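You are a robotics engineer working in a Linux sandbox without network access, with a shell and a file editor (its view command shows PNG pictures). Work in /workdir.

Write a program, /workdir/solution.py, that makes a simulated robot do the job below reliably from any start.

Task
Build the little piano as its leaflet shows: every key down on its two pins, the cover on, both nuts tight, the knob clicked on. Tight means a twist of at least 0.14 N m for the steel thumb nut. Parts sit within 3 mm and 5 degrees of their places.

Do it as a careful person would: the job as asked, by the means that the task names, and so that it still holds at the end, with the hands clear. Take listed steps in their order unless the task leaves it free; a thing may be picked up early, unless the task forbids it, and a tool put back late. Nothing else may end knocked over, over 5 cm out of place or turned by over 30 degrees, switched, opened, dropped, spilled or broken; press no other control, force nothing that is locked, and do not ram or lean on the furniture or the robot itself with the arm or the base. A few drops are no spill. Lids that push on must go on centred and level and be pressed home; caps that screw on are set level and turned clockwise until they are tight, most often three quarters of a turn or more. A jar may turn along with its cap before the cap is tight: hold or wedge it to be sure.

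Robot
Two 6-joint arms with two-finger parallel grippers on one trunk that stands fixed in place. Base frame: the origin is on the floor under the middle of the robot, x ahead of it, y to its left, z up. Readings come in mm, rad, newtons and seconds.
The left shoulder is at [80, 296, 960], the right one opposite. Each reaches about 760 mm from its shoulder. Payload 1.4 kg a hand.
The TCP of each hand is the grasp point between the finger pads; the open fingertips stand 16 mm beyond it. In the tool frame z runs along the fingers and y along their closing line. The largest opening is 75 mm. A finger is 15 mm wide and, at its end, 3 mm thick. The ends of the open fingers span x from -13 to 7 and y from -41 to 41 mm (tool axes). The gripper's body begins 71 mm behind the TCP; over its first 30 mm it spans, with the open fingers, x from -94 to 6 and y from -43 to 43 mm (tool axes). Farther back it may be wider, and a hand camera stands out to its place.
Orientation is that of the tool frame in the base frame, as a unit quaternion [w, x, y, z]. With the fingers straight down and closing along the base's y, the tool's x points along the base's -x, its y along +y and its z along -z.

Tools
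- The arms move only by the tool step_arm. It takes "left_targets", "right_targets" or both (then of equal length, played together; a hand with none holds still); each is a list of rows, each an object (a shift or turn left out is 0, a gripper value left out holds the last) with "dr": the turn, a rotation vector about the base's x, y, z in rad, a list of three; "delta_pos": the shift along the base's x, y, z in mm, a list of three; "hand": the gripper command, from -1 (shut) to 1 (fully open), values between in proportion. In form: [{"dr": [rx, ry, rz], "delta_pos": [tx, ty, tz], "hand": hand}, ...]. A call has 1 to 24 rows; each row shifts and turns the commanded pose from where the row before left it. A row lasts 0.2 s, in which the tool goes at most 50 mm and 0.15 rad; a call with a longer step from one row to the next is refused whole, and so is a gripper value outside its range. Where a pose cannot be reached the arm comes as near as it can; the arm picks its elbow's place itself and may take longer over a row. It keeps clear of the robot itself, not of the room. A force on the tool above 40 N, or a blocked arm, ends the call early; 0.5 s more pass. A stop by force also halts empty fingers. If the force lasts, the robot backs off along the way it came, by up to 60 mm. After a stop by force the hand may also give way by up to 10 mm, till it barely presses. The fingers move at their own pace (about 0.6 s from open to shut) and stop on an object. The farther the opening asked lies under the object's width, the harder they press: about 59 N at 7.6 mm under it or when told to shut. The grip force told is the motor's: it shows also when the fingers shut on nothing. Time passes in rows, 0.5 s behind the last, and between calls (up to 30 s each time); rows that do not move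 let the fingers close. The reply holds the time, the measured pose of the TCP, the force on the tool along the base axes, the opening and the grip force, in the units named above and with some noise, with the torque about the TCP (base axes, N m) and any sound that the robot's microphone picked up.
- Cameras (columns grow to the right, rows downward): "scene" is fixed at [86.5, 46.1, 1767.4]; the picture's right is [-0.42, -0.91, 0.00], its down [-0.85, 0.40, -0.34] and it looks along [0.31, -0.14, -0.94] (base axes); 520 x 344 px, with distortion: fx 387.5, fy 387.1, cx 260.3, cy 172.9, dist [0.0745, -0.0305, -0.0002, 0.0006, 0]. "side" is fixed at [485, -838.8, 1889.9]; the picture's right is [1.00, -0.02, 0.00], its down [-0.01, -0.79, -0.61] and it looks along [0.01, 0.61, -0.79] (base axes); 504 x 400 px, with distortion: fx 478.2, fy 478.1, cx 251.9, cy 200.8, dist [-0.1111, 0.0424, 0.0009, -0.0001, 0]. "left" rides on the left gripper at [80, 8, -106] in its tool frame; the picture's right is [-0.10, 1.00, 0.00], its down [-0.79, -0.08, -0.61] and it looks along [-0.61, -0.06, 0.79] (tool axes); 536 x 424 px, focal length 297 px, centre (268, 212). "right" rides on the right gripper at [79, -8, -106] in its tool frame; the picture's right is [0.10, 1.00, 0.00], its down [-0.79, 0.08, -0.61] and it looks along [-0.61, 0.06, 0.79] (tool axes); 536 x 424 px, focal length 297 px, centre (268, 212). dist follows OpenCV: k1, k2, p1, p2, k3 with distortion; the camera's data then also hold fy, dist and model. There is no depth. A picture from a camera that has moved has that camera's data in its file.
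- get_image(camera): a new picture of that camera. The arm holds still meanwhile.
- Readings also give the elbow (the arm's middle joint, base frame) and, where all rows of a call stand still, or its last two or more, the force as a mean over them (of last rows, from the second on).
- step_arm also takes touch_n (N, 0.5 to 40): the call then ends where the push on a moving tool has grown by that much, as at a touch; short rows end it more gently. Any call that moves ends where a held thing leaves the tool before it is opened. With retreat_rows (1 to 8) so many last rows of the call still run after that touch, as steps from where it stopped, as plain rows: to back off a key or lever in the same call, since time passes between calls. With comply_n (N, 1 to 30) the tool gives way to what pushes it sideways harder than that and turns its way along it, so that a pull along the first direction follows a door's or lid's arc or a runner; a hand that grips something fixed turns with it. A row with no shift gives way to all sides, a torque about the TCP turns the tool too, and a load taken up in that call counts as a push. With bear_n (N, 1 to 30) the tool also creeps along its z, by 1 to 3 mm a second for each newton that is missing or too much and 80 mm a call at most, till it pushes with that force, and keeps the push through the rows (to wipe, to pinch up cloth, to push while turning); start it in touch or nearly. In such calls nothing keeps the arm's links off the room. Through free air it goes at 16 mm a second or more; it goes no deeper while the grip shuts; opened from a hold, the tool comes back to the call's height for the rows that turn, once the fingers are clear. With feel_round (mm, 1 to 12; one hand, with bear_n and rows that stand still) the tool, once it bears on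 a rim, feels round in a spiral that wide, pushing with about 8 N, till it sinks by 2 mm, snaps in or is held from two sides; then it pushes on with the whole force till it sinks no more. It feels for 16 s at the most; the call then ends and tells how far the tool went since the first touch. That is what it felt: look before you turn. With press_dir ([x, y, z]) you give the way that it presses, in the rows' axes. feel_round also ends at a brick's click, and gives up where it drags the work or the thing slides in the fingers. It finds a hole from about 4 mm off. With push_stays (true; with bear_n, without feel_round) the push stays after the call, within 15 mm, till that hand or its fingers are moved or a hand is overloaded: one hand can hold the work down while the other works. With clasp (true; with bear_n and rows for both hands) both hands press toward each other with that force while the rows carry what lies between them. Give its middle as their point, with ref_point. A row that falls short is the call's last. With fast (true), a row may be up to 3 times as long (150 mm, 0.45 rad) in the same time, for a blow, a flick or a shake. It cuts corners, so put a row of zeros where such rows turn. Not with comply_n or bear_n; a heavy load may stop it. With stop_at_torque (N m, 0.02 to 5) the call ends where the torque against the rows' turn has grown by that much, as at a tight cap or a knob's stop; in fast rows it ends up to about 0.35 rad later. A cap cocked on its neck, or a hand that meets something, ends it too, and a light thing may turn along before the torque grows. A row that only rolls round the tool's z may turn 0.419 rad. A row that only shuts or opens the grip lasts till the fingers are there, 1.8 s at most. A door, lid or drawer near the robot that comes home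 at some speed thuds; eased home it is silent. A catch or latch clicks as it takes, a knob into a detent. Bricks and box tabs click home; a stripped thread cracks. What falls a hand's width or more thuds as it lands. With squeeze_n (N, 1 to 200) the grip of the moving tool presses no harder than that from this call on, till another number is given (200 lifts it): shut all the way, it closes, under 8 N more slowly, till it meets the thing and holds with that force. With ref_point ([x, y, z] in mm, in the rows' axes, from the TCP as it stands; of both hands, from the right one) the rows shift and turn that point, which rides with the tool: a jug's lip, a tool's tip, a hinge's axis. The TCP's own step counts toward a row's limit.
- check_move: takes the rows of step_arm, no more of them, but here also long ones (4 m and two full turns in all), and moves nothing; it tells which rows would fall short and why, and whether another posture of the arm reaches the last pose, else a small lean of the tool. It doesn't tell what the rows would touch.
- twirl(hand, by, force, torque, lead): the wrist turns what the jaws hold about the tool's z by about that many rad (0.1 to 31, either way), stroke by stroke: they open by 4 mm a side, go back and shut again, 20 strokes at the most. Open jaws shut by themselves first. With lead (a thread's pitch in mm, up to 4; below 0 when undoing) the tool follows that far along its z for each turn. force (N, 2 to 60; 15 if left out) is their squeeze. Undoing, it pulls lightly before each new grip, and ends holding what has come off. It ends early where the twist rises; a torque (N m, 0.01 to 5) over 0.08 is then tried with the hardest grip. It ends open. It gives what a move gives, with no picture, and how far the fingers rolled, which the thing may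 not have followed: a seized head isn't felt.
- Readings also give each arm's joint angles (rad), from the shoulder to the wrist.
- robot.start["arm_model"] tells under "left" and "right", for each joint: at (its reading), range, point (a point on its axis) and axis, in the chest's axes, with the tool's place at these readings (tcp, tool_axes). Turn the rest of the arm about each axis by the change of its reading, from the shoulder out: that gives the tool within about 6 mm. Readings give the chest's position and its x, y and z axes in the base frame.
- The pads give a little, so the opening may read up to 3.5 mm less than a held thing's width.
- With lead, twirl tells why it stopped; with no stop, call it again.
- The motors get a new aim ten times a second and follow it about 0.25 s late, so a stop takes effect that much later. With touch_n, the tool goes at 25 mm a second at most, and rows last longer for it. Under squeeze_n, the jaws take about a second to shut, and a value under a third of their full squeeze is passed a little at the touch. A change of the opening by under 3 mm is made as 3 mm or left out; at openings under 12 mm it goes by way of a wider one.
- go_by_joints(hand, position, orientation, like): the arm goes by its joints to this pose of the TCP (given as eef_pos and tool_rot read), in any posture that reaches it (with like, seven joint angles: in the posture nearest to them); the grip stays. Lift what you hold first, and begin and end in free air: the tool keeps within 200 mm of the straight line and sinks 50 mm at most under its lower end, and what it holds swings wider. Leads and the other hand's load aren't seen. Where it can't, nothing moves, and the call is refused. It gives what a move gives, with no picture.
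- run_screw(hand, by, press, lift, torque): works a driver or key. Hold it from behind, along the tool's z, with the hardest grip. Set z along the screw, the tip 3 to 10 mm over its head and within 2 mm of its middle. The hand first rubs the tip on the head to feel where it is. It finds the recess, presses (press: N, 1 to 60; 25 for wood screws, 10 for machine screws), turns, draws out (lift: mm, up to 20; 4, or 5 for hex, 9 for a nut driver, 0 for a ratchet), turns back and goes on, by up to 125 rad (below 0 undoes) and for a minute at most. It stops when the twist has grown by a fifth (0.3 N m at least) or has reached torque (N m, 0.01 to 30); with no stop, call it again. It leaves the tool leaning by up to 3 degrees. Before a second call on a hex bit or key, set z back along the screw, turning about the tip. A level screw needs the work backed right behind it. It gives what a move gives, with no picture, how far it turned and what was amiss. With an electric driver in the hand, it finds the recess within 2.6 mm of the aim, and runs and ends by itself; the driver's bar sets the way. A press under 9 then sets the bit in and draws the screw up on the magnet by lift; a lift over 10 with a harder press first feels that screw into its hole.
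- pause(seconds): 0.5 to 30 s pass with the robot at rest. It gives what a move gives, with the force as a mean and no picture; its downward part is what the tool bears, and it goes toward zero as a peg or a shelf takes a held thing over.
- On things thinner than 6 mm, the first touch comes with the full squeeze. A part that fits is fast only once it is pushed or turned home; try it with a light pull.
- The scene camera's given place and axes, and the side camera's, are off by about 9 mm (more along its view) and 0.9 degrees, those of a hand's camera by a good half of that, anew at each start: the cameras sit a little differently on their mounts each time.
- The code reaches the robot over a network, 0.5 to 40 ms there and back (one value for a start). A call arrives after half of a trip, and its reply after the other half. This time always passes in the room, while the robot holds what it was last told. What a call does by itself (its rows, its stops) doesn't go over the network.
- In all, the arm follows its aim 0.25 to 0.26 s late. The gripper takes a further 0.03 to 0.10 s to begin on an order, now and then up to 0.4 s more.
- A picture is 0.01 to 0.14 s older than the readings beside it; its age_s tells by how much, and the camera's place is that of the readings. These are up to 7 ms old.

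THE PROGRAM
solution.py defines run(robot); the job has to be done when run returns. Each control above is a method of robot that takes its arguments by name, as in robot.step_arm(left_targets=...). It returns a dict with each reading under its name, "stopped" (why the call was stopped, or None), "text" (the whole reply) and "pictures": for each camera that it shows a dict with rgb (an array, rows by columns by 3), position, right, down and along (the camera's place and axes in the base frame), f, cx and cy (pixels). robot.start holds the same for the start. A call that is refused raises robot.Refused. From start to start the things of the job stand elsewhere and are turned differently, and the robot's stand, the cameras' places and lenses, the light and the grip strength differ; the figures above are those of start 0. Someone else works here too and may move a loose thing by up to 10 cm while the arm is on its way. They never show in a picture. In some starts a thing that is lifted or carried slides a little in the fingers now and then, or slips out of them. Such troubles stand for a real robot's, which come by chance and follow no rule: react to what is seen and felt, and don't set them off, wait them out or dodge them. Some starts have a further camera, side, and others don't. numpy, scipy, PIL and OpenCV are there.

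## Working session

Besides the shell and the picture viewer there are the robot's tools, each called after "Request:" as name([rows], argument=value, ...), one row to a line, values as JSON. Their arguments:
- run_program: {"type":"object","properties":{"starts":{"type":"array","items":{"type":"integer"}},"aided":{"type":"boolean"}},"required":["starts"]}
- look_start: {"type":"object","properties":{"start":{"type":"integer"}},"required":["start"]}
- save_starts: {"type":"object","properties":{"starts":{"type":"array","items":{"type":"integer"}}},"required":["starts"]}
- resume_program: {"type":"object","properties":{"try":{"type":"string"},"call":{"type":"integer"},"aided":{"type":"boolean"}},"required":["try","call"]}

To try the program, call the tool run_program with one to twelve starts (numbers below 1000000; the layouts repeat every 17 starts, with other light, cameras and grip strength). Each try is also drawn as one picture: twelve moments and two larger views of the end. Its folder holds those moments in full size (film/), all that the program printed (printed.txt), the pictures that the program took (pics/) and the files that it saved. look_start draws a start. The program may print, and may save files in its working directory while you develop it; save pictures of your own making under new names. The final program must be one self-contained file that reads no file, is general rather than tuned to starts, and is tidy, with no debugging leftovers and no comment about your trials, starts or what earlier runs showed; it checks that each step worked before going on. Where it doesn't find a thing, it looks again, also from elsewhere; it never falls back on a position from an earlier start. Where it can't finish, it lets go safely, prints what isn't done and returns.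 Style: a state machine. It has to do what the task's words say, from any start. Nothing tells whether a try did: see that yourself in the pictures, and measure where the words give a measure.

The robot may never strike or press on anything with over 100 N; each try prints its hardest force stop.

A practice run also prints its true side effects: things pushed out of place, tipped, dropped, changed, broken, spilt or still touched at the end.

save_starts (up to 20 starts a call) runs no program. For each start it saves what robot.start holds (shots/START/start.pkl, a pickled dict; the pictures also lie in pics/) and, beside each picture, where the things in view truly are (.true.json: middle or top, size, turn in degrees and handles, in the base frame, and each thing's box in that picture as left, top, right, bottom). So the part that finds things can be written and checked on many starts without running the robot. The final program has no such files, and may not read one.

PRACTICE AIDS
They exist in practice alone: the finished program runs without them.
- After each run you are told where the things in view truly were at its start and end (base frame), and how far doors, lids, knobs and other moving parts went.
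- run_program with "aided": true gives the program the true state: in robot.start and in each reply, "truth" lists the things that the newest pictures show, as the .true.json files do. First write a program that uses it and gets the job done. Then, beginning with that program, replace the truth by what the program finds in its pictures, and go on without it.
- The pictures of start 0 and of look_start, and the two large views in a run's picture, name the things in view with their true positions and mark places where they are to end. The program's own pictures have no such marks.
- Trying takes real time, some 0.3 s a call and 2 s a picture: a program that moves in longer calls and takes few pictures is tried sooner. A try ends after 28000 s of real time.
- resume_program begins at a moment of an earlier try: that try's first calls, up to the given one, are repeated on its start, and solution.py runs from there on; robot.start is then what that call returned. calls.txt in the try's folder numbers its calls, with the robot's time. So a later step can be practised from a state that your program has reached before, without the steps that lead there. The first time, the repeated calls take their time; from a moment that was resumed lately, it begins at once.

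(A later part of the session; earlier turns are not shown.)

```bash
cd /workdir; cat src/c_vision.py src/d_belief.py
```

```text
# --------------------------------------------------------------------------
# Seeing: shapes are laid over a picture and moved till their edges fit it
# --------------------------------------------------------------------------
Fit = namedtuple("Fit", "pose root target support holes seen")
DIRECTIONS = 16


def camera_pose(picture):
    axes = np.array([picture[key] for key in ("right", "down", "along")], float).T
    return pose(picture["position"], Rotation.from_matrix(axes).as_matrix())


def behind_boxes(points, eye, boxes, margin):
    """Which points the boxes, grown by the margin, hide from the eye."""
    if not len(boxes):
        return np.zeros(len(points), bool)
    ray = (eye - points)[:, None]
    ray = np.where(np.abs(ray) < 1e-9, 1e-9, ray)
    a = (boxes[:, 0] - margin - points[:, None]) / ray
    b = (boxes[:, 1] + margin - points[:, None]) / ray
    enter, leave = np.minimum(a, b).max(2), np.maximum(a, b).min(2)
    return ((leave > np.maximum(enter, 0)) & (enter < 1)).any(1)


class Lens:
    """A pinhole camera and the pixels that its gripper leaves free."""

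    def __init__(self, picture):
        self.focal = picture["f"]
        self.centre = np.array([picture["cx"], picture["cy"]]) - 0.5
        self.free = np.zeros(picture["rgb"].shape[:2], np.uint8)
        self.free[4:-4, 4:-4] = 1

    def project(self, points):
        return points[..., :2] / np.maximum(points[..., 2:], 1.0) * self.focal + self.centre

    def pixels(self, uv):
        height, width = self.free.shape
        uv = (uv + 0.5).astype(int)
        return np.clip(uv[..., 1], 0, height - 1), np.clip(uv[..., 0], 0, width - 1)

    def shows(self, points):
        return self.free[self.pixels(self.project(points))] > 0

    def mask_gripper(self, mount, width, margin=2, fingers=True):
        outlines = [np.array([(7, y, z) for y, z in ((-90, -59), (90, -59), (90, -120), (-90, -120))])]
        outlines += finger_outlines(width) if fingers else []
        mask = np.zeros_like(self.free)
        for outline in outlines:
            uv = self.project(carry(inv(mount), outline))
            cv2.fillPoly(mask, [np.round(uv).astype(np.int32)], 1)
        disc = cv2.getStructuringElement(cv2.MORPH_ELLIPSE, (2 * margin + 1,) * 2)
        self.free = self.free & (1 - cv2.dilate(mask, disc))


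class View(Lens):
    """A picture, freed of distortion, with its edge maps and tints."""

    def __init__(self, picture):
        super().__init__(picture)
        rgb = picture["rgb"]
        if picture.get("dist") is not None:
            matrix = np.diag([self.focal, self.focal, 1.0])
            matrix[:2, 2] = self.centre
            given = matrix.copy()
            given[1, 1] = picture.get("fy", self.focal)
            source = cv2.initUndistortRectifyMap(given, np.array(picture["dist"], float), None, matrix,
                                                 rgb.shape[1::-1], cv2.CV_32FC1)
            rgb = cv2.remap(rgb, *source, cv2.INTER_CUBIC)
            self.free = self.free & cv2.remap(self.free, *source, cv2.INTER_NEAREST)
        self.rgb = rgb.astype(np.float32)
        planes = [self.rgb.mean(2), self.rgb[..., 0] - self.rgb[..., 1]]
        self.planes = [cv2.GaussianBlur(plane, (0, 0), 0.6) for plane in planes]
        self.faint = [2.5 + 0.02 * cv2.blur(planes[0], (5, 5)), np.full_like(planes[1], 5.0)]
        self.maps, self.tints = {}, None

    def edge_maps(self, reach):
        """For each contrast and direction, how strong an edge lies within reach of a pixel."""
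        if reach not in self.maps:
            if reach:
                size = (2 * reach + 1,) * 2
                self.maps[reach] = np.array([cv2.blur(cv2.dilate(m, np.ones(size, np.uint8)), size)
                                             for m in self.edge_maps(0)])
            else:
                light, red = map(self.directed_edges, self.planes, self.faint)
                self.maps[0] = np.concatenate([light, np.maximum(light[:8], light[8:]), red])
        return self.maps[reach]

    @staticmethod
    def directed_edges(plane, faint):
        plane = cv2.GaussianBlur(plane, (0, 0), 0.6)
        size, angle = cv2.cartToPolar(*(cv2.Sobel(plane, -1, *d, scale=1 / 8) for d in ((1, 0), (0, 1))))
        strength = (255 * size ** 2 / (size ** 2 + faint ** 2)).astype(np.uint8)
        angle = (angle * (256 / (2 * math.pi))).astype(np.int32).astype(np.uint8)
        return np.array([strength * (angle - np.uint8((16 * k - 13) % 256) < 26)
                         for k in range(DIRECTIONS)])

    def edge_strength(self, reach, uv, normal, contrast):
        k = np.round(np.arctan2(normal[..., 1], normal[..., 0]) * DIRECTIONS / (2 * math.pi)).astype(int)
        layer = np.choose(contrast, [k % 16, (k + 8) % 16, 16 + k % 8, 24 + k % 16])
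        return self.edge_maps(reach)[(layer, *self.pixels(uv))] / 255

    def nearest_edges(self, uv, normal, contrast, reach):
        """Along each normal: the distance to the best edge within reach, and its strength."""
        steps = np.arange(-reach - 1, reach + 1.01, 0.25)
        grid = (uv[:, None, None] + steps[:, None, None] * normal[:, None, None]
                + np.array([-1, 0, 1])[:, None] * (normal[:, ::-1] * (1, -1))[:, None, None])
        grid = grid.reshape(len(uv), -1, 2).astype(np.float32)
        light, red = (cv2.remap(plane, grid, None, cv2.INTER_CUBIC).reshape(len(uv), -1, 3).mean(2)
                      for plane in self.planes)
        profile = np.where(contrast[:, None] == RED, red, light)
        slope = (profile[:, 6:] - profile[:, :-6]) / 1.5
        slope = np.choose(contrast[:, None], [slope, -slope, np.abs(slope), slope])
        a, b, c, steps = slope[:, :-2], slope[:, 1:-1], slope[:, 2:], steps[4:-4]
        peaks = np.where((b >= a) & (b > c), np.maximum(b, 0), 0)
        best = np.arange(len(uv)), (peaks / (1 + (steps / (0.6 * reach)) ** 2)).argmax(1)
        between = 0.5 * (a - c)[best] / np.minimum((a - 2 * b + c)[best], -1e-6)
        faint = np.where(contrast == RED, *(f[self.pixels(uv)] for f in self.faint[::-1]))
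        strength = peaks[best] ** 2 / (peaks[best] ** 2 + faint ** 2)
        return steps[best[1]] + 0.25 * np.clip(between, -1, 1), strength

    def tint(self, name):
        if self.tints is None:
            r, g, b = cv2.split(cv2.GaussianBlur(self.rgb, (0, 0), 0.8) + 5)
            light = (r + g + b) / 3
            small = np.where(self.free, light, np.median(light[self.free > 0]))[::4, ::4]
            around = cv2.medianBlur(np.clip(small, 1, 255).astype(np.uint8), 31)
            around = cv2.resize(around, light.shape[::-1])
            self.tints = {"light": (light > 1.15 * around) & (np.abs(r - b) < 0.25 * light),
                          "shade": light < 0.92 * around,
                          "spot": light < 0.8 * cv2.medianBlur(np.clip(light, 0, 255).astype(np.uint8), 15),
                          "steel": light > 0.62 * around, "wood": r > 1.22 * b,
                          "cream": (light > 1.1 * around) & (r > 1.04 * b) & (r < 1.6 * b),
                          "yellow": (np.minimum(r, g) > 1.3 * b) & (light > around),
                          "pale": cv2.blur(light, (7, 7)) > 0.85 * np.median(small),
                          "red": r > 1.35 * g, "green": g > 1.15 * r}
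        return self.tints[name]

    def trace(self, samples, poses):
        """Where the samples lie for one or many poses in the camera frame."""
        rotation = np.swapaxes(poses[..., :3, :3], -1, -2)
        points = samples[:, :3] @ rotation + poses[..., None, :3, 3]
        tangents, facing, backing = (samples[:, k:k + 3] @ rotation for k in (3, 6, 9))
        to_eye = -unit(points)
        shown = ((facing * to_eye).sum(-1) >= 0.1 * samples[:, 6:9].any(1)) & ((backing * to_eye).sum(-1) <= 0)
        outward = np.cross(tangents, to_eye)
        shown &= (outward ** 2).sum(-1) > 0.04
        points = points + samples[:, 12:13] * unit(outward)
        return points, -unit(outward[..., :2]), shown

    def visible(self, shape, at, others):
        """The samples that show at this pose, and their share of those that might."""
        points, _, shown = self.trace(shape.samples, at)
        if shape.turns:
            shown &= ~behind_boxes(carry(inv(at), points), inv(at)[:3, 3], shape.boxes, -0.7)
        possible = shown.sum()
        shown &= self.shows(points)
        for other, place in others:
            shown[shown] = ~behind_boxes(carry(inv(place), points[shown]), inv(place)[:3, 3], other.boxes, 0.7)
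        return shape.samples[shown], shown.sum() / max(possible, 1)

    def linearise(self, samples, at):
        """Pixels, their normals and how the pixels move with a twist of the shape."""
        points, normal, _ = self.trace(samples, at)
        lens = np.zeros((len(points), 2, 3))
        lens[:, 0, 0] = lens[:, 1, 1] = 1
        lens[:, :, 2] = -points[:, :2] / points[:, 2:]
        shift = (self.focal / points[:, 2, None, None] * lens) @ at[:3, :3]
        motion = np.concatenate([shift, np.cross(samples[:, None, :3], shift)], 2)
        return self.project(points), normal, motion, self.focal / points[:, 2]

    def search(self, shape, guess, spread, others):
        """The pose within the spread (a twist covariance) whose edges meet most in the picture."""
        rng, root = np.random.default_rng(0), np.linalg.cholesky(spread + 1e-12 * np.eye(6))
        cloud, best, jitter = None, np.zeros(6), None
        for reach in (12, 6, 3, 1):
            samples, _ = self.visible(shape, guess @ twist_pose(root @ best), others)
            if len(samples) < 8:
                break
            samples = samples[::1 + len(samples) // 160]
            uv, normal, motion, _ = self.linearise(samples, guess @ twist_pose(root @ best))
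            motion = motion @ root
            stiffness = np.einsum("nik,nil->kl", motion, motion) / len(uv)
            if cloud is None and reach > 1 and np.trace(stiffness) < 2 * reach ** 2:
                continue
            for _ in range(2):
                noise = rng.standard_normal((1000, 6))
                cloud = noise if cloud is None else np.repeat(cloud, 25, 0) + noise @ jitter.T
                moved = uv + np.einsum("nik,mk->mni", motion, cloud - best, optimize=True)
                score = self.edge_strength(reach, moved, normal, samples[:, 13].astype(int)).mean(1)
                cloud = cloud[np.argsort(0.004 * (cloud ** 2).sum(1) - score)[:40]]
                jitter = np.linalg.cholesky(np.linalg.inv(4 * np.eye(6) + 3 * stiffness / reach ** 2))
            best = cloud[0]
        return guess @ twist_pose(root @ best)

    def fit(self, shape, guess, spread, others=()):
        """Fits a shape near its guessed pose; None if too little of it shows.

        The picture holds the twist d away from the fitted pose to root @ d = target.
        """
        at, prior = self.search(shape, guess, spread, others), np.linalg.inv(spread + 1e-12 * np.eye(6))
        for step, reach in enumerate((3.5, 2.5, 2.0, 2.0)):
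            if step % 2 == 0:
                samples, seen = self.visible(shape, at, others)
            if len(samples) < 8:
                return None
            uv, normal, motion, scale = self.linearise(samples, at)
            gap, strength = self.nearest_edges(uv, normal, samples[:, 13].astype(int), reach)
            rows = np.einsum("ni,nik->nk", normal, motion)
            offset, twist = pose_twist(inv(guess) @ at), np.zeros(6)
            for _ in range(4):
                miss = gap - rows @ twist
                weight = strength / (1 + (miss / (0.25 * reach)) ** 2) / (0.4 ** 2 + (0.2 * scale) ** 2)
                information = rows.T @ (weight[:, None] * rows)
                twist = np.linalg.solve(information + prior, rows.T @ (weight * gap) - prior @ offset)
            at = at @ twist_pose(twist)
        miss = gap - rows @ twist
        basis, root = np.linalg.qr(np.sqrt(weight)[:, None] * rows)
        support = strength / (1 + (miss / (0.7 + 0.25 * scale)) ** 4)
        holes = support[np.isin(samples[:, 14], shape.holes)]
        return Fit(at, root, basis.T @ (np.sqrt(weight) * miss), support.mean(),
                   holes.mean() if len(holes) > 4 else 0.5, seen)

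    def propose(self, shape, camera, spots, reach=3, allowed=None):
        """Scores the shape lying flat with its first tinted point at each spot, any way round."""
        (tint, anchor), to_camera = shape.tints[0], inv(camera)
        points = carry(to_camera, np.c_[spots, np.full(len(spots), TABLE + anchor[2])])
        spots = spots[self.shows(points) & self.tint(tint)[self.pixels(self.project(points))]]
        turns = turn(2, np.arange(0, 360, 4 if shape.turns else 360) * DEG)
        rotation = np.tile(turns, (len(spots), 1, 1))
        places = np.repeat(np.c_[spots, np.full(len(spots), TABLE + anchor[2])], len(turns), 0)
        places = places - rotation @ np.array(anchor, float)
        faults = np.zeros(len(places), int)
        for tint, point in shape.tints[1:]:
            points = carry(to_camera, places + rotation @ np.array(point, float))
            faults += ~self.tint(tint)[self.pixels(self.project(points))] & self.shows(points)
            keep = faults <= 2 * (shape is CASE)
            rotation, places, faults = rotation[keep], places[keep], faults[keep]
        poses = pose(places, rotation)
        poses = poses[allowed(poses)] if allowed else poses
        for count, samples in ((1500, shape.samples[::1 + len(shape.samples) // 40]), (300, shape.samples)):
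            scores = [np.zeros(0)]
            for first in range(0, len(poses), 2000):
                points, normal, shown = self.trace(samples, to_camera @ poses[first:first + 2000])
                seen = shown & self.shows(points)
                strength = self.edge_strength(reach, self.project(points), normal, samples[:, 13].astype(int))
                scores.append((strength * seen).sum(1) / (0.7 * seen.sum(1) + 0.3 * shown.sum(1) + 1))
            scores = np.concatenate(scores)
            order = np.argsort(-scores)[:count]
            poses, scores = poses[order], scores[order]
        return poses, scores

    def locate(self, shape, camera, spots, load=(), facing=None):
        """The pose of one large thing that bears a load of parts, or that faces a point; or None."""
        def faces(poses):
            local = inv(poses) @ np.r_[facing, 1]
            return (np.abs(local[:, 0]) < 300) & (local[:, 1] < -40) & (inv(poses)[:, 1, 3] < -300)

        poses, _ = self.propose(shape, camera, spots, 2, None if facing is None else faces)
        spread = spread_of((8, 8, 5), (0.01, 0.01, 0.06))
        fits = [self.fit(shape, at, spread, [(part, at @ seat) for part, seat in load])
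                for at in inv(camera) @ poses[:48:4]]
        fit = max((f for f in fits if f), key=lambda f: f.support * min(f.seen + 0.3, 1), default=None)
        if fit and fit.support > 0.45:
            at = camera @ fit.pose
            return flat_pose(*at[:2, 3], TABLE, yaw_of(at))
        return None

    def candidates(self, shapes, camera, spread, others, tries):
        """Fits of the shapes lying on the table, the best first, with their poses there.

        spread is the camera's twist covariance in the base frame.
        """
        spots = table_spots(camera[:2, 3], 450, 3.0 if shapes[0].turns else 1.5)
        proposals = [(score, shape, at) for shape in shapes for at, score in zip(*self.propose(shape, camera, spots))]
        tried, found = [], []
        for score, shape, at in sorted(proposals, key=lambda p: -p[0]):
            if score < 0.35 or len(tried) >= tries:
                break
            middle = carry(at, shape.middle)
            if any(shape is s and np.linalg.norm(middle - m) < 14 and at[:2, 0] @ x > 0.9 for s, m, x in tried):
                continue
            if any(covers(s, camera @ place, middle, 2) for s, place in others):
                continue
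            tried.append((shape, middle, at[:2, 0]))
            to_part = adjoint(inv(at))
            doubt = to_part @ spread @ to_part.T + flat_spread(shape, 3, 3 * DEG)
            fit = self.fit(shape, inv(camera) @ at, doubt, others)
            if fit:
                found.append((shape, fit))
        return sorted(found, key=lambda f: -merit(f[1]))


def trust(fit):
    """The share of edges that were met; clear holes make up for faint edges."""
    return fit.support + 0.4 * max(fit.holes - max(fit.support, 0.6), 0)


def merit(fit):
    return fit.support + 0.15 * fit.holes + 0.1 * fit.seen


def table_spots(centre, reach, step):
    line = np.arange(-reach, reach, step)
    return np.stack(np.meshgrid(line, line), -1).reshape(-1, 2) + centre


def covers(shape, at, point, margin):
    local = carry(inv(at), point + UP)
    low, high = shape.boxes[:, 0] - margin, shape.boxes[:, 1] + margin
    return ((local > low) & (local < high)).all(1).any()


def flat_spread(shape, shift, angle):
    """The twist covariance of a thing that slides and turns about its middle on the table."""
    about = adjoint(pose(shape.middle))
    return about @ spread_of((shift, shift, 0.2), (0.002, 0.002, angle * shape.turns + 1e-4)) @ about.T


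# --------------------------------------------------------------------------
# One Kalman filter holds the arms' true build and the things' places
# --------------------------------------------------------------------------
class Belief:
    def __init__(self):
        self.mean, self.cov = np.zeros(0), np.zeros((0, 0))
        self.first_mean, self.first_sigma = np.zeros(0), np.zeros(0)

    def allot(self, sigma, mean=0.0):
        """Adds unknowns and returns their indices."""
        index = len(self.mean) + np.arange(len(sigma))
        mean = np.broadcast_to(mean, len(sigma))
        self.mean, self.first_mean = np.r_[self.mean, mean], np.r_[self.first_mean, mean]
        self.first_sigma = np.r_[self.first_sigma, sigma]
        self.cov = np.pad(self.cov, (0, len(sigma)))
        self.cov[index, index] = np.square(sigma)
        return index

    def fade(self, index, kept):
        """Lets unknowns of zero mean drift, keeping only a share of what is known."""
        self.mean[index] *= kept
        self.cov[index] *= kept
        self.cov[:, index] *= kept
        self.cov[index, index] += (1 - kept ** 2) * self.first_sigma[index] ** 2

    def surprise(self, rows, gap):
        return gap @ np.linalg.solve(rows @ self.cov @ rows.T + np.eye(len(gap)), gap)

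    def absorb(self, rows, gap):
        """Takes in readings of unit noise; a surprising one counts for less."""
        noise = max(1.0, self.surprise(rows, gap) / 20) ** 2
        shared = rows @ self.cov
        gain = np.linalg.solve(shared @ rows.T + noise * np.eye(len(gap)), shared).T
        self.mean = self.mean + gain @ gap
        self.cov = self.cov - gain @ shared
        self.cov = (self.cov + self.cov.T) / 2


# Joint readings, and on which side of its play each joint rests (-1..1).
Stance = namedtuple("Stance", "q play")


class ArmModel:
    """Where the tool and the camera truly are for given joint readings."""

    def __init__(self, belief, start, side):
        self.belief = belief
        self.kinematics = Kinematics(start["arm_model"][side], start["chest position"])
        self.given_mount = inv(read_pose(start, side)) @ camera_pose(start["pictures"][side])
        self.offset = belief.allot([3.5 * DEG] * 6)
        self.footing = belief.allot([10, 10, 10, 1.5 * DEG, 1.5 * DEG, 0.1 * DEG])
        self.mounting = belief.allot([4.5] * 3 + [0.55 * DEG] * 3)
        self.play = belief.allot(np.array([8, 3, 3, 4, 8, 8]) * 0.01 * DEG,
                                 np.array([13, 0, 0, 0, 6, 6]) * 0.01 * DEG)
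        self.sag = belief.allot([0.5 * DEG] * 3)
        self.slop = belief.allot([0.08 * DEG, 0.06 * DEG, 0.06 * DEG] + [0.12 * DEG] * 3)
        self.pictured = Stance(np.zeros(6), np.zeros(6))

    def mount(self):
        return self.given_mount @ twist_pose(self.belief.mean[self.mounting])

    def base(self):
        at = self.kinematics.base
        return pose(at) @ twist_pose(self.belief.mean[self.footing]) @ pose(-at)

    def kept(self, q):
        """How much of the slop that the last picture showed still holds at q."""
        return np.exp(-np.linalg.norm(q - self.pictured.q, axis=-1, keepdims=True) / 0.3)

    def levers(self, q):
        frames = self.kinematics.frames(q)
        reach = [np.linalg.norm(f[..., :2, 3] - self.kinematics.base[:2], axis=-1) for f in frames]
        return np.stack([(reach[5] + reach[6]) / 2 - reach[i] for i in (1, 2, 3)], -1) / 400

    def deviation(self, q, play):
        x = self.belief.mean
        out = x[self.offset] - x[self.play] * play + x[self.slop] * self.kept(q)
        out[..., 1:4] += x[self.sag] * self.levers(q)
        return out

    def tool(self, stance):
        return self.base() @ self.kinematics.forward(stance.q + self.deviation(*stance))

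    def angles_for(self, tool, play=0.0):
        """The readings that bring the tool to true poses, and the room that they leave."""
        true = self.kinematics.inverse(inv(self.base()) @ tool)
        q = true - self.deviation(true - self.belief.mean[self.offset], play)
        elbow_room, wrist_room = true[..., 2] - self.kinematics.straight - 0.15, -10 * DEG - true[..., 3]
        return q, np.minimum(self.kinematics.room(q), np.minimum(elbow_room, wrist_room))

    def camera_motion(self, stance):
        """The camera's twist in the base frame for a change of each unknown."""
        frames = self.base() @ np.array(self.kinematics.frames(stance.q + self.deviation(*stance)))
        screws = np.array([adjoint(f)[:, 3 + k] for f, k in zip(frames, Kinematics.AXES)]).T
        out = np.zeros((6, len(self.belief.mean)))
        out[:, self.offset] = out[:, self.slop] = screws
        out[:, self.play] = -screws * stance.play
        out[:, self.sag] = screws[:, 1:4] * self.levers(stance.q)
        out[:, self.footing] = adjoint(self.base() @ pose(self.kinematics.base))
        out[:, self.mounting] = adjoint(frames[6] @ self.mount())
        return out

    def begin_picture(self, stance):
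        moved = np.abs(stance.q - self.pictured.q).max() > 0.0012
        self.belief.fade(self.slop, self.kept(stance.q)[0] * (0.8 if moved else 0.99))
        self.pictured = stance


def read_pose(reply, side):
    w, x, y, z = reply[side + "_tool_rot"]
    return pose(reply[side + "_eef_pos"], Rotation.from_quat([x, y, z, w]).as_matrix())


class Thing:
    """A part of the kit. It lies on the table, is held by an arm or sits on the case."""

    def __init__(self, belief, shape, at, sigma=(30, 30, 0.3)):
        self.belief, self.shape = belief, shape
        self.holder = self.grip = self.carrier = self.seat = None
        self.index = belief.allot(sigma, (*at[:2, 3], yaw_of(at)))
        self.sightings = self.misses = 0
        self.failed_holds = []

    @property
    def pose(self):
        if self.holder:
            return self.holder.tool @ self.grip
        if self.carrier:
            return self.carrier.pose @ self.seat
        x, y, yaw = self.belief.mean[self.index]
        return flat_pose(x, y, TABLE, yaw)

    @property
    def middle(self):
        return carry(self.pose, self.shape.middle)

    @property
    def loose(self):
        return not (self.holder or self.carrier)

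    def motion(self):
        """Its twist in the base frame for a change of each unknown."""
        if self.carrier:
            return self.carrier.motion()
        out = np.zeros((6, len(self.belief.mean)))
        out[:, self.index] = adjoint(pose(self.pose[:3, 3]))[:, [0, 1, 5]]
        return out

    def doubt(self, shift, angle):
        """Allows for the thing having been moved by about so much."""
        self.belief.cov[self.index, self.index] += np.square([shift, shift, angle])

    def lay(self, at, shift, angle):
        self.holder = self.carrier = None
        self.belief.fade(self.index, 0.0)
        self.belief.mean[self.index] = *at[:2, 3], yaw_of(at)
        self.belief.cov[self.index, self.index] = np.square([shift, shift, angle])


def sighting_rows(model, stance, thing):
    """Where the camera should see the thing, and how that twists with each unknown."""
    at = thing.pose
    rows = adjoint(inv(at)) @ (thing.motion() - model.camera_motion(stance))
    return inv(model.tool(stance) @ model.mount()) @ at, rows


def sighting_equation(model, stance, thing, fit):
    """A fit of a thing (of the fingers, for None) as a reading for the filter."""
    if thing is None:
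        expected, rows = inv(model.mount()), np.zeros((6, len(model.belief.mean)))
        rows[:, model.mounting] = -adjoint(model.mount())
        wobble = spread_of(0.3, 0.25 * DEG)
    else:
        expected, rows = sighting_rows(model, stance, thing)
        wobble = spread_of(0.04, 0.03 * DEG) if thing.shape is CASE else spread_of(0.3, 0.35 * DEG)
    noise = np.linalg.cholesky(np.eye(6) + fit.root @ wobble @ fit.root.T)
    gap = fit.target - fit.root @ pose_twist(inv(fit.pose) @ expected)
    return np.linalg.solve(noise, fit.root @ rows), np.linalg.solve(noise, gap)


def spread_of(shift, angle):
    return np.diag(np.r_[np.broadcast_to(shift, 3), np.broadcast_to(angle, 3)] ** 2.0)


def replay(belief, shots):
    """Runs the filter over the shots again, linearised about its present mean."""
    about, equations = belief.mean.copy(), []
    for model, stance, sightings in shots:
        about[model.slop] = 0
    belief.mean = about.copy()
    for model, stance, sightings in shots:
        equations.append([sighting_equation(model, stance, *s) for s in sightings])
    belief.mean, belief.cov = belief.first_mean.copy(), np.diag(belief.first_sigma ** 2)
    for (model, stance, _), shot in zip(shots, equations):
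        model.begin_picture(stance)
        for rows, gap in shot:
            belief.absorb(rows, gap - rows @ (belief.mean - about))
```

```bash
cd /workdir; cat src/e_arm.py src/f_world.py
```

```text
# --------------------------------------------------------------------------
# An arm: true poses in, rows for step_arm out
# --------------------------------------------------------------------------
OPEN, SHUT = 75.0, 4.0
ROW_SHIFT, ROW_TURN = 45.0, 0.14
FULL_SQUEEZE = 200


class Trouble(Exception):
    """A step did not work."""


class Lost(Trouble):
    def __init__(self, thing):
        super().__init__(f"the {thing.shape.name} is not where it was")
        self.thing = thing


class Dropped(Trouble):
    def __init__(self, thing):
        super().__init__(f"the {thing.shape.name} slipped out of the fingers")
        self.thing = thing


def tool_spheres(width):
    """Centres and radii that fill the fingers, the gripper's body and the camera."""
    spheres = []
    for z, count in ((14, 3), (9, 4), (3, 5), (-5, 5), (-15, 5), (-32, 4), (-55, 3)):
        thickness = np.interp(-z, -FINGER[4:7, 2], FINGER[4:7, 1])
        for x in np.linspace(6, max(-7 - 0.9 * max(12 - z, 0), -80), count):
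            spheres += [(x, side * (width / 2 + y), z, 0) for side in (1, -1) for y in (0, thickness)]
    spheres += [(x, y, -86, 16) for x in (-80, -44, -8) for y in (-40, 0, 40)]
    return np.array(spheres + [(-44, 0, -130, 38), (80, 0, -108, 22), (40, 0, -112, 12)], float)


class Arm:
    def __init__(self, robot, belief, side):
        self.robot, self.side = robot, side
        self.model = ArmModel(belief, robot.start, side)
        self.kinematics = self.model.kinematics
        self.lens = Lens(robot.start["pictures"][side])
        self.stance = Stance(self.kinematics.inverse(read_pose(robot.start, side)), np.zeros(6))
        self.sounds = ""
        self.read(robot.start)
        self.aim = self.stance.q
        self.held, self.held_width, self.first_grip, self.seat_yaw = None, 0.0, None, 0.0

    @property
    def tool(self):
        return self.model.tool(self.stance)

    @property
    def camera(self):
        return self.tool @ self.model.mount()

    def read(self, reply):
        q = self.kinematics.inverse(read_pose(reply, self.side))
        self.stance = Stance(q, np.clip(self.stance.play + (q - self.stance.q) / (0.15 * DEG), -1, 1))
        self.width = reply[self.side + "_width"]
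        self.force = np.array(reply.get(self.side + "_mean force", reply[self.side + "_wrist_force"]))
        self.torque = np.array(reply[self.side + "_wrist_torque"])
        self.sounds += str(reply.get("heard") or "")
        self.reply = reply

    def take(self, thing, grip):
        self.held, self.held_width, self.first_grip, self.sounds = thing, self.width, grip, ""
        thing.holder, thing.grip, thing.carrier = self, grip, None

    def load(self):
        return carry(self.held.grip, self.held.shape.rim()) if self.held else ()

    def spheres(self, q, width, load=()):
        """The hand, points of its load and the wrist as spheres where a stack of readings puts them."""
        local = np.vstack([tool_spheres(width), np.c_[np.reshape(load, (-1, 3)), np.zeros(len(load))]])
        frames = self.kinematics.frames(q)
        hand = carry(frames[6], local[:, :3])
        wrist = [frames[3][:, :3, 3], frames[5][:, :3, 3], (frames[4] @ (45, 0, 0, 1))[:, :3]]
        return np.concatenate([hand, np.stack(wrist, 1)], 1), np.r_[local[:, 3], 50, 45, 42]

    def rows_through(self, angles):
        """Rows from the aim through the given joint angles, none of them too long."""
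        rows, last = [], self.aim
        for q in angles:
            for count in itertools.count(1):
                poses = self.kinematics.forward(np.linspace(last, q, count + 1))
                steps = [(b[:3, 3] - a[:3, 3], rot_log(b[:3, :3] @ a[:3, :3].T)) for a, b in zip(poses, poses[1:])]
                if all(np.linalg.norm(s) < ROW_SHIFT and np.linalg.norm(r) < ROW_TURN for s, r in steps):
                    break
            rows += [{"delta_pos": s.tolist(), "dr": r.tolist()} for s, r in steps]
            last = q
        return rows

    def play(self, angles, width=None, rest=0, **options):
        """Runs through joint angles, then rests for some rows; False if it was cut short."""
        rows = self.rows_through(angles) + [{"delta_pos": [0, 0, 0]} for _ in range(rest)]
        if width is not None:
            rows[0]["hand"] = float(np.clip(2 * width / OPEN - 1, -1, 1))
        for first in range(0, len(rows), 24):
            self.read(self.robot.step_arm(**{self.side + "_targets": rows[first:first + 24]}, **options))
            cut_short = self.reply["stopped"] or "short" in self.reply["text"] or "reach" in self.reply["text"]
            if cut_short:
                self.read(self.robot.pause(seconds=0.5))
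                self.aim = self.stance.q
            if self.held and self.width < self.held_width - 4:
                self.aim = self.stance.q
                raise Dropped(self.held)
            if cut_short:
                return False
        self.aim = angles[-1] if len(angles) else self.aim
        return True

    def set_width(self, width, **options):
        return self.play([], width, rest=2, **options)

    def line_to(self, goal, step, start=None):
        """Joint angles along the straight line to a true pose, about step mm apart."""
        start = self.tool if start is None else start
        shift, spin = goal[:3, 3] - start[:3, 3], rot_log(goal[:3, :3] @ start[:3, :3].T)
        count = max(1, math.ceil((np.linalg.norm(shift) + 150 * np.linalg.norm(spin)) / step))
        shares = np.arange(1, count + 1) / count
        poses = pose(start[:3, 3] + shares[:, None] * shift, [rot_exp(s * spin) @ start[:3, :3] for s in shares])
        side = self.stance.play
        for _ in range(2):
            angles, _ = self.model.angles_for(poses, side)
            side = np.clip(self.stance.play + (angles - self.stance.q) / (0.3 * DEG), -1, 1)
        return list(angles)

    def move(self, goal, step=15.0, **options):
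        return self.play(self.line_to(goal, step), **options)

    def rise(self, height, step=15.0, **options):
        return self.move(shifted(self.tool, height * UP), step, **options)

    def glide(self, goal, step=2.0, **options):
        """Moves to a true pose, the aim keeping its lead over the arm."""
        lead = self.aim - self.stance.q
        return self.play([q + lead for q in self.line_to(goal, step)], **{"rest": 1, **options})

    def sway(self, shifts, spins=None, about=None, **options):
        """Leads the aim through shifts and turns (about a point), each counted from where it is now."""
        aim = self.kinematics.forward(self.aim)
        spins = np.zeros_like(shifts) if spins is None else spins
        turns = np.array([rot_exp(spin) for spin in spins])
        lever = NOWHERE if about is None else self.tool[:3, 3] - about
        aims = pose(aim[:3, 3] + shifts + turns @ lever - lever, turns @ aim[:3, :3])
        return self.play(list(self.kinematics.inverse(aims)), **{"rest": 1, **options})

    def nudge(self, shift, spin=NOWHERE, **options):
        return self.sway(np.array([shift], float), [spin], **options)

    def orbit(self, radius):
        """Stirs the aim round in a spiral, out to the radius and back."""
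        angles = np.arange(1, 23) * 0.85
        radii = radius * np.minimum(np.linspace(0.45, 1.1, 22), np.linspace(7, 0, 22))
        return self.sway(radii[:, None] * turn(2, angles)[:, :, 0])

    def rock(self, about, angle):
        """Turns the aim to and fro about an upright axis."""
        angles = angle * np.sin(np.linspace(0, 2 * math.pi, 13)[1:])
        return self.sway(np.zeros((12, 3)), angles[:, None] * UP, about)

    def give(self, force):
        """How far under the tool the aim must lie for the soft joints to press with a force."""
        reach = np.linalg.norm((self.tool[:3, 3] - self.kinematics.base)[:2])
        return force * max(reach, 380) ** 2 / 88000

    @property
    def lead(self):
        """How far the aim lies beyond the tool."""
        aim, tool = self.kinematics.forward(np.array([self.aim, self.stance.q]))
        return (aim - tool)[:3, 3]

    def descend(self, goal, engaged=0.0, lead=7.0):
        """Sinks to a true pose in small steps, steering down to `engaged` mm over it; False if held up."""
        for count in range(45):
            error = (goal - self.tool)[:3, 3]
            free = -error[2] - engaged
            if error[2] > -0.7 or self.lead[2] < -lead:
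                break
            fall = np.clip((free if free > 0 else -error[2]) / 4, 1.3, 4)
            if 0 < free < 4 and np.linalg.norm(error[:2]) > 0.6 and count < 25:
                fall = 0.4
            gain = 0.5 if free > -0.5 else 0.0
            self.nudge(np.r_[gain * error[:2], -fall], 0.4 * gain * rot_log(goal[:3, :3] @ self.tool[:3, :3].T))
        return (self.tool - goal)[2, 3] < 1.5

    def relax(self):
        """Takes the aim back to where the tool is, so that it presses on nothing."""
        self.play([self.stance.q], rest=1)


# --------------------------------------------------------------------------
# The bench: what is known of it, looking at it, and moving over it
# --------------------------------------------------------------------------
STOCK = {KEY_C: 2, KEY_D: 3, KEY_E: 2, KEY_TOP: 1, BLACK: 5, COVER: 1, NUT: 2, KNOB: 1}
TRAVEL_HEIGHT = TABLE + 100
# The room round the robot's beam and shoulders that the arms keep out of.
TRUNK = Shape("trunk", [(-120, -432, 772, 166, 432, 852), (-120, 234, 850, 110, 366, 1000),
                        (-120, -366, 850, 110, -234, 1000)])


def box_distance(points, boxes):
    excess = np.maximum(boxes[:, 0] - points[..., None, :], points[..., None, :] - boxes[:, 1])
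    return (np.linalg.norm(np.maximum(excess, 0), axis=-1) + np.minimum(excess.max(-1), 0)).min(-1)


def gaps_to(solids, centres, radii):
    """For each row of spheres, the least gap (up to 40 mm) to any of the solids."""
    gaps = np.full(len(centres), 40.0)
    for shape, at in solids:
        low, high = shape.boxes[:, 0].min(0), shape.boxes[:, 1].max(0)
        local = carry(inv(at), centres)
        rows, columns = np.nonzero((np.abs(local - (low + high) / 2) - (high - low) / 2).max(-1) < radii + 40)
        np.minimum.at(gaps, rows, box_distance(local[rows, columns], shape.boxes) - radii[columns])
    return gaps


class Bench:
    def __init__(self, robot):
        self.robot, self.belief = robot, Belief()
        self.arms = [Arm(robot, self.belief, side) for side in ("left", "right")]
        self.case, self.leaflet, self.parts, self.hints = None, None, [], []
        self.fixed_cameras = [name for name in ("scene", "side") if name in robot.start["pictures"]]
        self.scene, self.scene_error = None, np.eye(4)
        self.shots, self.rng = [], np.random.default_rng(0)

    @property
    def things(self):
        return [self.case] + self.parts

    def solids(self, without=()):
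        return [(t.shape, t.pose) for t in self.things if t and t not in without]

    def fixtures(self):
        return [] if self.leaflet is None else [(LEAFLET, self.scene_error @ self.leaflet)]

    def clearance(self, arm, tools, width, solids=(), load=()):
        """For true tool poses: joint room, the gap to the fixtures and the gap to the solids."""
        q, room = arm.model.angles_for(tools)
        wide, near = np.full(len(tools), -1.0), np.full(len(tools), -1.0)
        within = room > 0
        as_read, radii = arm.spheres(q[within], width, load)
        centres = carry(tools[within] @ inv(arm.kinematics.forward(q[within])), as_read)
        over_table = (centres[..., 2] - radii - TABLE)[:, radii > 0].min(1)
        wide[within] = np.min([over_table, gaps_to([(TRUNK, np.eye(4))], as_read, radii),
                               gaps_to(self.fixtures() + [(TRUNK, pose((-10, 0, 0)))], centres, radii)], 0)
        near[within] = gaps_to(solids, centres, radii)
        return room, wide, near

    # ---- moving ----------------------------------------------------------
    def park(self, arm):
        heading = 0.45 if arm.side == "left" else -0.45
        spot = arm.kinematics.base + turn(2, heading) @ (250, 0, 40)
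        if np.linalg.norm(arm.tool[:3, 3] - spot) > 30:
            self.fly(arm, pose(spot, tool_turn(heading, 12 * DEG)))

    def travel(self, arm, goal, width=None):
        for other in self.arms:
            if other is not arm:
                self.park(other)
        self.fly(arm, goal, width)

    def lifted(self, arm, tool, height):
        """Joint angles straight over a pose, as near to the height as the arm reaches."""
        heights = np.linspace(0, max(height - tool[2, 3], 0), 6)
        q, room = arm.model.angles_for(np.array([shifted(tool, h * UP) for h in heights]))
        return q[:max(1, np.argmin(np.r_[np.minimum.accumulate(room[1:]) > 0.02, False]) + 1)]

    def fly(self, arm, goal, width=None):
        """Goes up, over to the goal by the clearest of a few routes, and down to it."""
        up, down = self.lifted(arm, arm.tool, TRAVEL_HEIGHT), self.lifted(arm, goal, TRAVEL_HEIGHT)
        if np.linalg.norm(pose_twist(inv(arm.tool) @ goal) * [1, 1, 1, 150, 150, 150]) < 25:
            up, down = up[:1], down[:1]
        drawn_in = [self.drawn_in(arm, q) for q in (up[-1], down[-1])]
        best = None
        for k, via in enumerate(([], drawn_in[:1], drawn_in[1:], drawn_in)):
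            route = self.route(arm, [up[-1]] + via + [down[-1]])
            tools = arm.model.tool(Stance(route, 0.0))
            room, wide, near = self.clearance(arm, tools, arm.width, self.solids([arm.held]), arm.load())
            merit = min(min(wide.min(), near.min() + 10), 20) - 2 * k
            if best is None or merit > best[0]:
                best = merit, route
            if merit >= 20 - 2 * k:
                break
        path = list(up[2::2]) + list(best[1]) + list(down[::-1][1:])
        if not arm.play(path, width, rest=2):
            raise Trouble(f"the {arm.side} arm was stopped on its way")
        arm.aim = arm.aim + 0.25 * (arm.stance.q - arm.aim)

    @staticmethod
    def drawn_in(arm, q):
        home = arm.kinematics.inverse(pose(arm.kinematics.base + (340, 0, -20), tool_turn(0)))
        return np.r_[np.clip(q[0], -1.0, 1.0), home[1:5], q[5]]

    @staticmethod
    def route(arm, stops):
        """Eased joint angles through the stops that never sag under the lower end."""
        path = [stops[0]]
        for a, b in zip(stops, stops[1:]):
            ends = arm.kinematics.forward(np.array([a, b]))
            count = math.ceil(max(np.linalg.norm(ends[0, :3, 3] - ends[1, :3, 3]) / 26, np.abs(b - a).max() / 0.09, 1))
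            shares = np.linspace(0, 1, count + 1)[1:, None]
            q = a + shares ** 2 * (3 - 2 * shares) * (b - a)
            poses = arm.kinematics.forward(q)
            poses[:, 2, 3] = np.maximum(poses[:, 2, 3], ends[:, 2, 3].min())
            raised = arm.kinematics.inverse(poses)
            path += list(np.where(arm.kinematics.room(raised)[:, None] > 0, raised, q))

    # ---- looking ---------------------------------------------------------
    def photograph(self, arm, fingers=True):
        view = View(self.robot.get_image(camera=arm.side)["pictures"][arm.side])
        view.mask_gripper(arm.model.mount(), arm.width, 2 if fingers else 8, fingers)
        arm.model.begin_picture(arm.stance)
        if self.shots is not None:
            self.shots.append((arm.model, arm.stance, []))
        return view

    def hiding(self, camera, without=()):
        return [(shape, inv(camera) @ at) for shape, at in self.solids(without) + self.fixtures()]

    def note(self, arm, thing, fit):
        self.belief.absorb(*sighting_equation(arm.model, arm.stance, thing, fit))
        if self.shots is not None:
            self.shots[-1][2].append((thing, fit))

    def sight(self, arm, view, thing, shift=0.7, angle=0.7 * DEG):
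        """Fits a thing near where it is believed to be; None if it is hardly in view."""
        expected, rows = sighting_rows(arm.model, arm.stance, thing)
        others = self.hiding(arm.camera, [thing])
        if np.linalg.norm(carry(expected, thing.shape.middle)) > (650 if thing is self.case else 420):
            return None
        if view.visible(thing.shape, expected, others)[1] < (0.12 if thing is self.case else 0.45):
            return None
        spread = 1.5 * rows @ self.belief.cov @ rows.T + flat_spread(thing.shape, shift, angle)
        return view.fit(thing.shape, expected, spread, others)

    def look(self, arm, view=None):
        """Takes a picture and updates all that lies in it; returns it and who was confirmed."""
        view, seen = view or self.photograph(arm), []
        eye = arm.camera[:3, 3]
        for thing in sorted((t for t in self.things if t.loose),
                            key=lambda t: (t is not self.case, np.linalg.norm(t.middle - eye))):
            fit, enough = self.sight(arm, view, thing), 0.55 if thing is self.case else 0.62
            if fit and trust(fit) < enough + 0.06:
                wider = self.sight(arm, view, thing, 4, 4 * DEG)
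                fit = wider if wider and trust(wider) > trust(fit) + 0.1 else fit
            if fit and trust(fit) > enough:
                if thing.shape in WHITES and thing.sightings < 3 and fit.seen > 0.8:
                    fit = self.identify(arm, view, thing, fit)
                if self.belief.surprise(*sighting_equation(arm.model, arm.stance, thing, fit)) > 30:
                    gap = pose_twist(inv(thing.pose) @ arm.camera @ fit.pose)
                    thing.doubt(np.linalg.norm(gap[:2]), abs(gap[5]))
                self.note(arm, thing, fit)
                thing.sightings, thing.misses = thing.sightings + 1, 0
                seen.append(thing)
            elif fit and fit.seen > 0.7:
                thing.misses += 1
        return view, seen

    def identify(self, arm, view, key, fit):
        """Tries the other kinds of white key, also end for end, and keeps what fits best."""
        half_turn = pose(2 * key.shape.middle, turn(2, math.pi))
        others, best = self.hiding(arm.camera, [key]), (merit(fit) + 0.03, key.shape, fit)
        for shape, at in itertools.product(WHITES, (fit.pose, fit.pose @ half_turn)):
            rival = view.fit(shape, at, flat_spread(shape, 1, 0.5 * DEG) + spread_of(0.3, 0.002), others)
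            if rival and merit(rival) > best[0]:
                best = merit(rival), shape, rival
        if best[2] is not fit:
            key.shape, key.sightings = best[1], 0
            key.lay(arm.camera @ best[2].pose, 10, 10 * DEG)
        return best[2]

    def discover(self, arm, view):
        """Adds the unknown parts that lie in the picture; those seen in part become hints."""
        self.parts = [t for t in self.parts if not t.loose or t.misses < 2]
        motion = arm.model.camera_motion(arm.stance)
        spread = motion @ self.belief.cov @ motion.T
        for shapes, tries in ((WHITES, 28), ((BLACK,), 10), ((COVER,), 4), ((NUT,), 6), ((KNOB,), 4)):
            if not set(shapes) & set(self.missing()):
                continue
            for shape, fit in view.candidates(shapes, arm.camera, spread, self.hiding(arm.camera), tries):
                at = arm.camera @ fit.pose
                points = carry(at, [shape.middle] + [(x, y, 0) for _, (x, y, _) in shape.tints])
                taken = any(covers(s, place, p, 0) for s, place in self.solids() + self.fixtures() for p in points)
                if taken or fit.seen < 0.3 or trust(fit) < 0.6:
                    continue
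                near = np.linalg.norm(points[0] - arm.camera[:3, 3]) < 400
                if trust(fit) > 0.68 and fit.seen > 0.8 and fit.holes > 0.25 and near:
                    self.parts.append(Thing(self.belief, shape, at))
                    self.note(arm, self.parts[-1], fit)
                elif trust(fit) > 0.66 or shape is COVER:
                    self.hints.append((shape, at))

    def missing(self):
        known = [t.shape for t in self.parts if t.sightings or not t.loose]
        return [shape for shape, count in STOCK.items() if known.count(shape) < count]

    def find_case(self):
        """Finds the case, and the first time also the leaflet, with a fixed camera."""
        for arm in self.arms:
            self.park(arm)
        for name in self.fixed_cameras:
            picture = self.robot.get_image(camera=name)["pictures"][name]
            view, camera = View(picture), camera_pose(picture)
            seated = [t for t in self.parts if t.carrier]
            case = view.locate(CASE, camera, table_spots((450, 0), 550, 6), [(t.shape, t.seat) for t in seated])
            if case is not None and self.leaflet is None:
                self.leaflet = view.locate(LEAFLET, camera, table_spots(case[:2, 3], 420, 8), (), case[:3, 3])
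                self.scene = view.tint("wood"), Lens(picture), camera
            if case is not None and self.leaflet is not None:
                self.case = Thing(self.belief, CASE, self.scene_error @ case, (15, 15, 0.03))
                for thing in seated:
                    thing.carrier = self.case
                return case
        raise Trouble("the case and its leaflet are not in sight")

    def on_table(self, points):
        """Which points the fixed camera does not show as the wood of the floor or of other furniture."""
        wood, lens, camera = self.scene
        local = carry(inv(self.scene_error @ camera), points)
        return ~(wood[lens.pixels(lens.project(local))] & lens.shows(local))

    def viewpoints(self, arm, around, heights, count=4000):
        """Clear, reachable poses at random around a point."""
        spots = np.c_[around[:2] + self.rng.uniform(-300, 300, (count, 2)), TABLE + self.rng.uniform(*heights, count)]
        heading = np.arctan2(*(spots - arm.kinematics.base)[:, 1::-1].T)
        yaw, pitch, roll = self.rng.uniform((-1.7, -0.6, -0.4), (1.7, 0.7, 0.4), (count, 3)).T
        tools = pose(spots, tool_turn(heading + yaw, pitch, roll))
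        ahead = carry(inv(self.fixtures()[0][1]), spots)[:, 1] < -30
        tools = tools[(arm.model.angles_for(tools)[1] > 0.15) & (np.abs(heading) < 1.35) & ahead][:700]
        return tools[self.clearance(arm, tools, OPEN)[1] > 39]

    @staticmethod
    def in_view(arm, tools, points, width):
        """For each tool pose, how finely (px per mm) the camera shows each point; 0 if not."""
        lens, cameras = copy.copy(arm.lens), tools @ arm.model.mount()
        lens.mask_gripper(arm.model.mount(), width, 12)
        local = (points - cameras[:, None, :3, 3]) @ cameras[:, :3, :3]
        distance = np.linalg.norm(local, axis=-1)
        steepness = (cameras[:, None, 2, 3] - points[:, 2]) / distance
        return lens.shows(local) * steepness * lens.focal / distance

    def calibrate(self, arm):
        """Learns the arm's true build from views of the case and of its own fingers."""
        model, belief, good = arm.model, self.belief, 0
        for _ in range(14):
            marks = carry(self.case.pose, [(x, y, 15) for x in np.linspace(-122, 108, 5) for y in (-6, 35, 80, 128)])
            width = OPEN if good < 4 else SHUT
            tools = self.viewpoints(arm, self.case.middle, (140, 220) if good < 2 else (100, 200))
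            detail = np.minimum(self.in_view(arm, tools, marks, width), 0.9 if good < 2 else 1.5).mean(1)
            if len(tools) == 0 or detail.max() < 0.15:
                break
            order = np.argsort(-detail)[:8 if good < 2 else 70]
            self.travel(arm, max(tools[order[detail[order] > 0.5 * detail.max()]], key=lambda t: self.news(arm, t)), width)
            view = self.photograph(arm, fingers=False)
            to_tool = adjoint(model.mount())
            spread = belief.cov[np.ix_(model.mounting, model.mounting)] + spread_of(1, 0.005)
            fit = view.fit(finger_shape(arm.width), inv(model.mount()), to_tool @ spread @ to_tool.T)
            if width == OPEN and fit and fit.support > 0.6:
                self.note(arm, None, fit)
            view.mask_gripper(model.mount(), arm.width)
            good += self.case in self.look(arm, view)[1]
            replay(belief, self.shots)
            if good == 7:
                break
            if self.case.misses >= 2:
                self.find_case()
        return good >= 4

    def news(self, arm, tool):
        """How uncertain the camera's place is at a pose, and so how much a picture there tells."""
        _, rows = sighting_rows(arm.model, Stance(arm.model.angles_for(tool)[0], np.zeros(6)), self.case)
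        return np.linalg.slogdet(rows @ self.belief.cov @ rows.T + spread_of(0.3, 0.003))[1]

    def survey(self, centre, reach=330.0, views=30):
        """Looks over the table, around the centre first, till no part is missing."""
        cells = table_spots(self.case.middle[:2], 560, 35)
        cells = np.c_[cells, np.full(len(cells), TABLE)]
        ahead = carry(inv(self.fixtures()[0][1]), cells)[:, 1]
        cells = cells[(cells[:, 0] > 140) & (ahead < 90) & (ahead > -560)]
        cells = cells[[not covers(CASE, self.case.pose, cell, 0) for cell in cells]]
        weight = np.exp(-(np.linalg.norm(cells - centre, axis=1) / reach) ** 2) + 0.02
        weight *= np.where(self.on_table(cells), 1, 0.05)
        patches = cells[:, None] + [(0, 0, 0), (25, 25, 0), (25, -25, 0), (-25, 25, 0), (-25, -25, 0)]
        arm, hinted = None, [np.zeros(3)]
        for _ in range(views):
            missing = self.missing()
            if not missing:
                break
            hints = [(t.shape, t.pose) for t in self.parts if t.loose and not t.sightings] + self.hints
            for shape, at in hints:
                points = carry(at, np.vstack([shape.middle, shape.outline(12)]))
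                if np.linalg.norm(hinted - points[0], axis=1).min() > 25:
                    hinted.append(points[0])
                    patches, weight = np.concatenate([patches, points[None]]), np.r_[weight, 12 if shape in missing else 2]
            self.hints, options = [], []
            for one in self.arms:
                around = patches[self.rng.choice(len(weight), p=weight ** 2 / (weight ** 2).sum()), 0]
                tools = self.viewpoints(one, around, (80, 210))
                detail = self.in_view(one, tools, patches.reshape(-1, 3), SHUT).reshape(len(tools), len(patches), 5)
                gains = np.clip(2.5 * (detail.mean(2) - 0.5), 0, 1) * (detail > 0).all(2)
                options += [(gain @ weight * (1.3 if one is arm else 1), one, tool, gain) for tool, gain in zip(tools, gains)]
            if options:
                _, arm, tool, gain = max(options, key=lambda option: option[0])
                self.travel(arm, tool, SHUT)
                self.discover(arm, self.look(arm)[0])
                weight *= 1 - 0.85 * gain
        return not self.missing()
```

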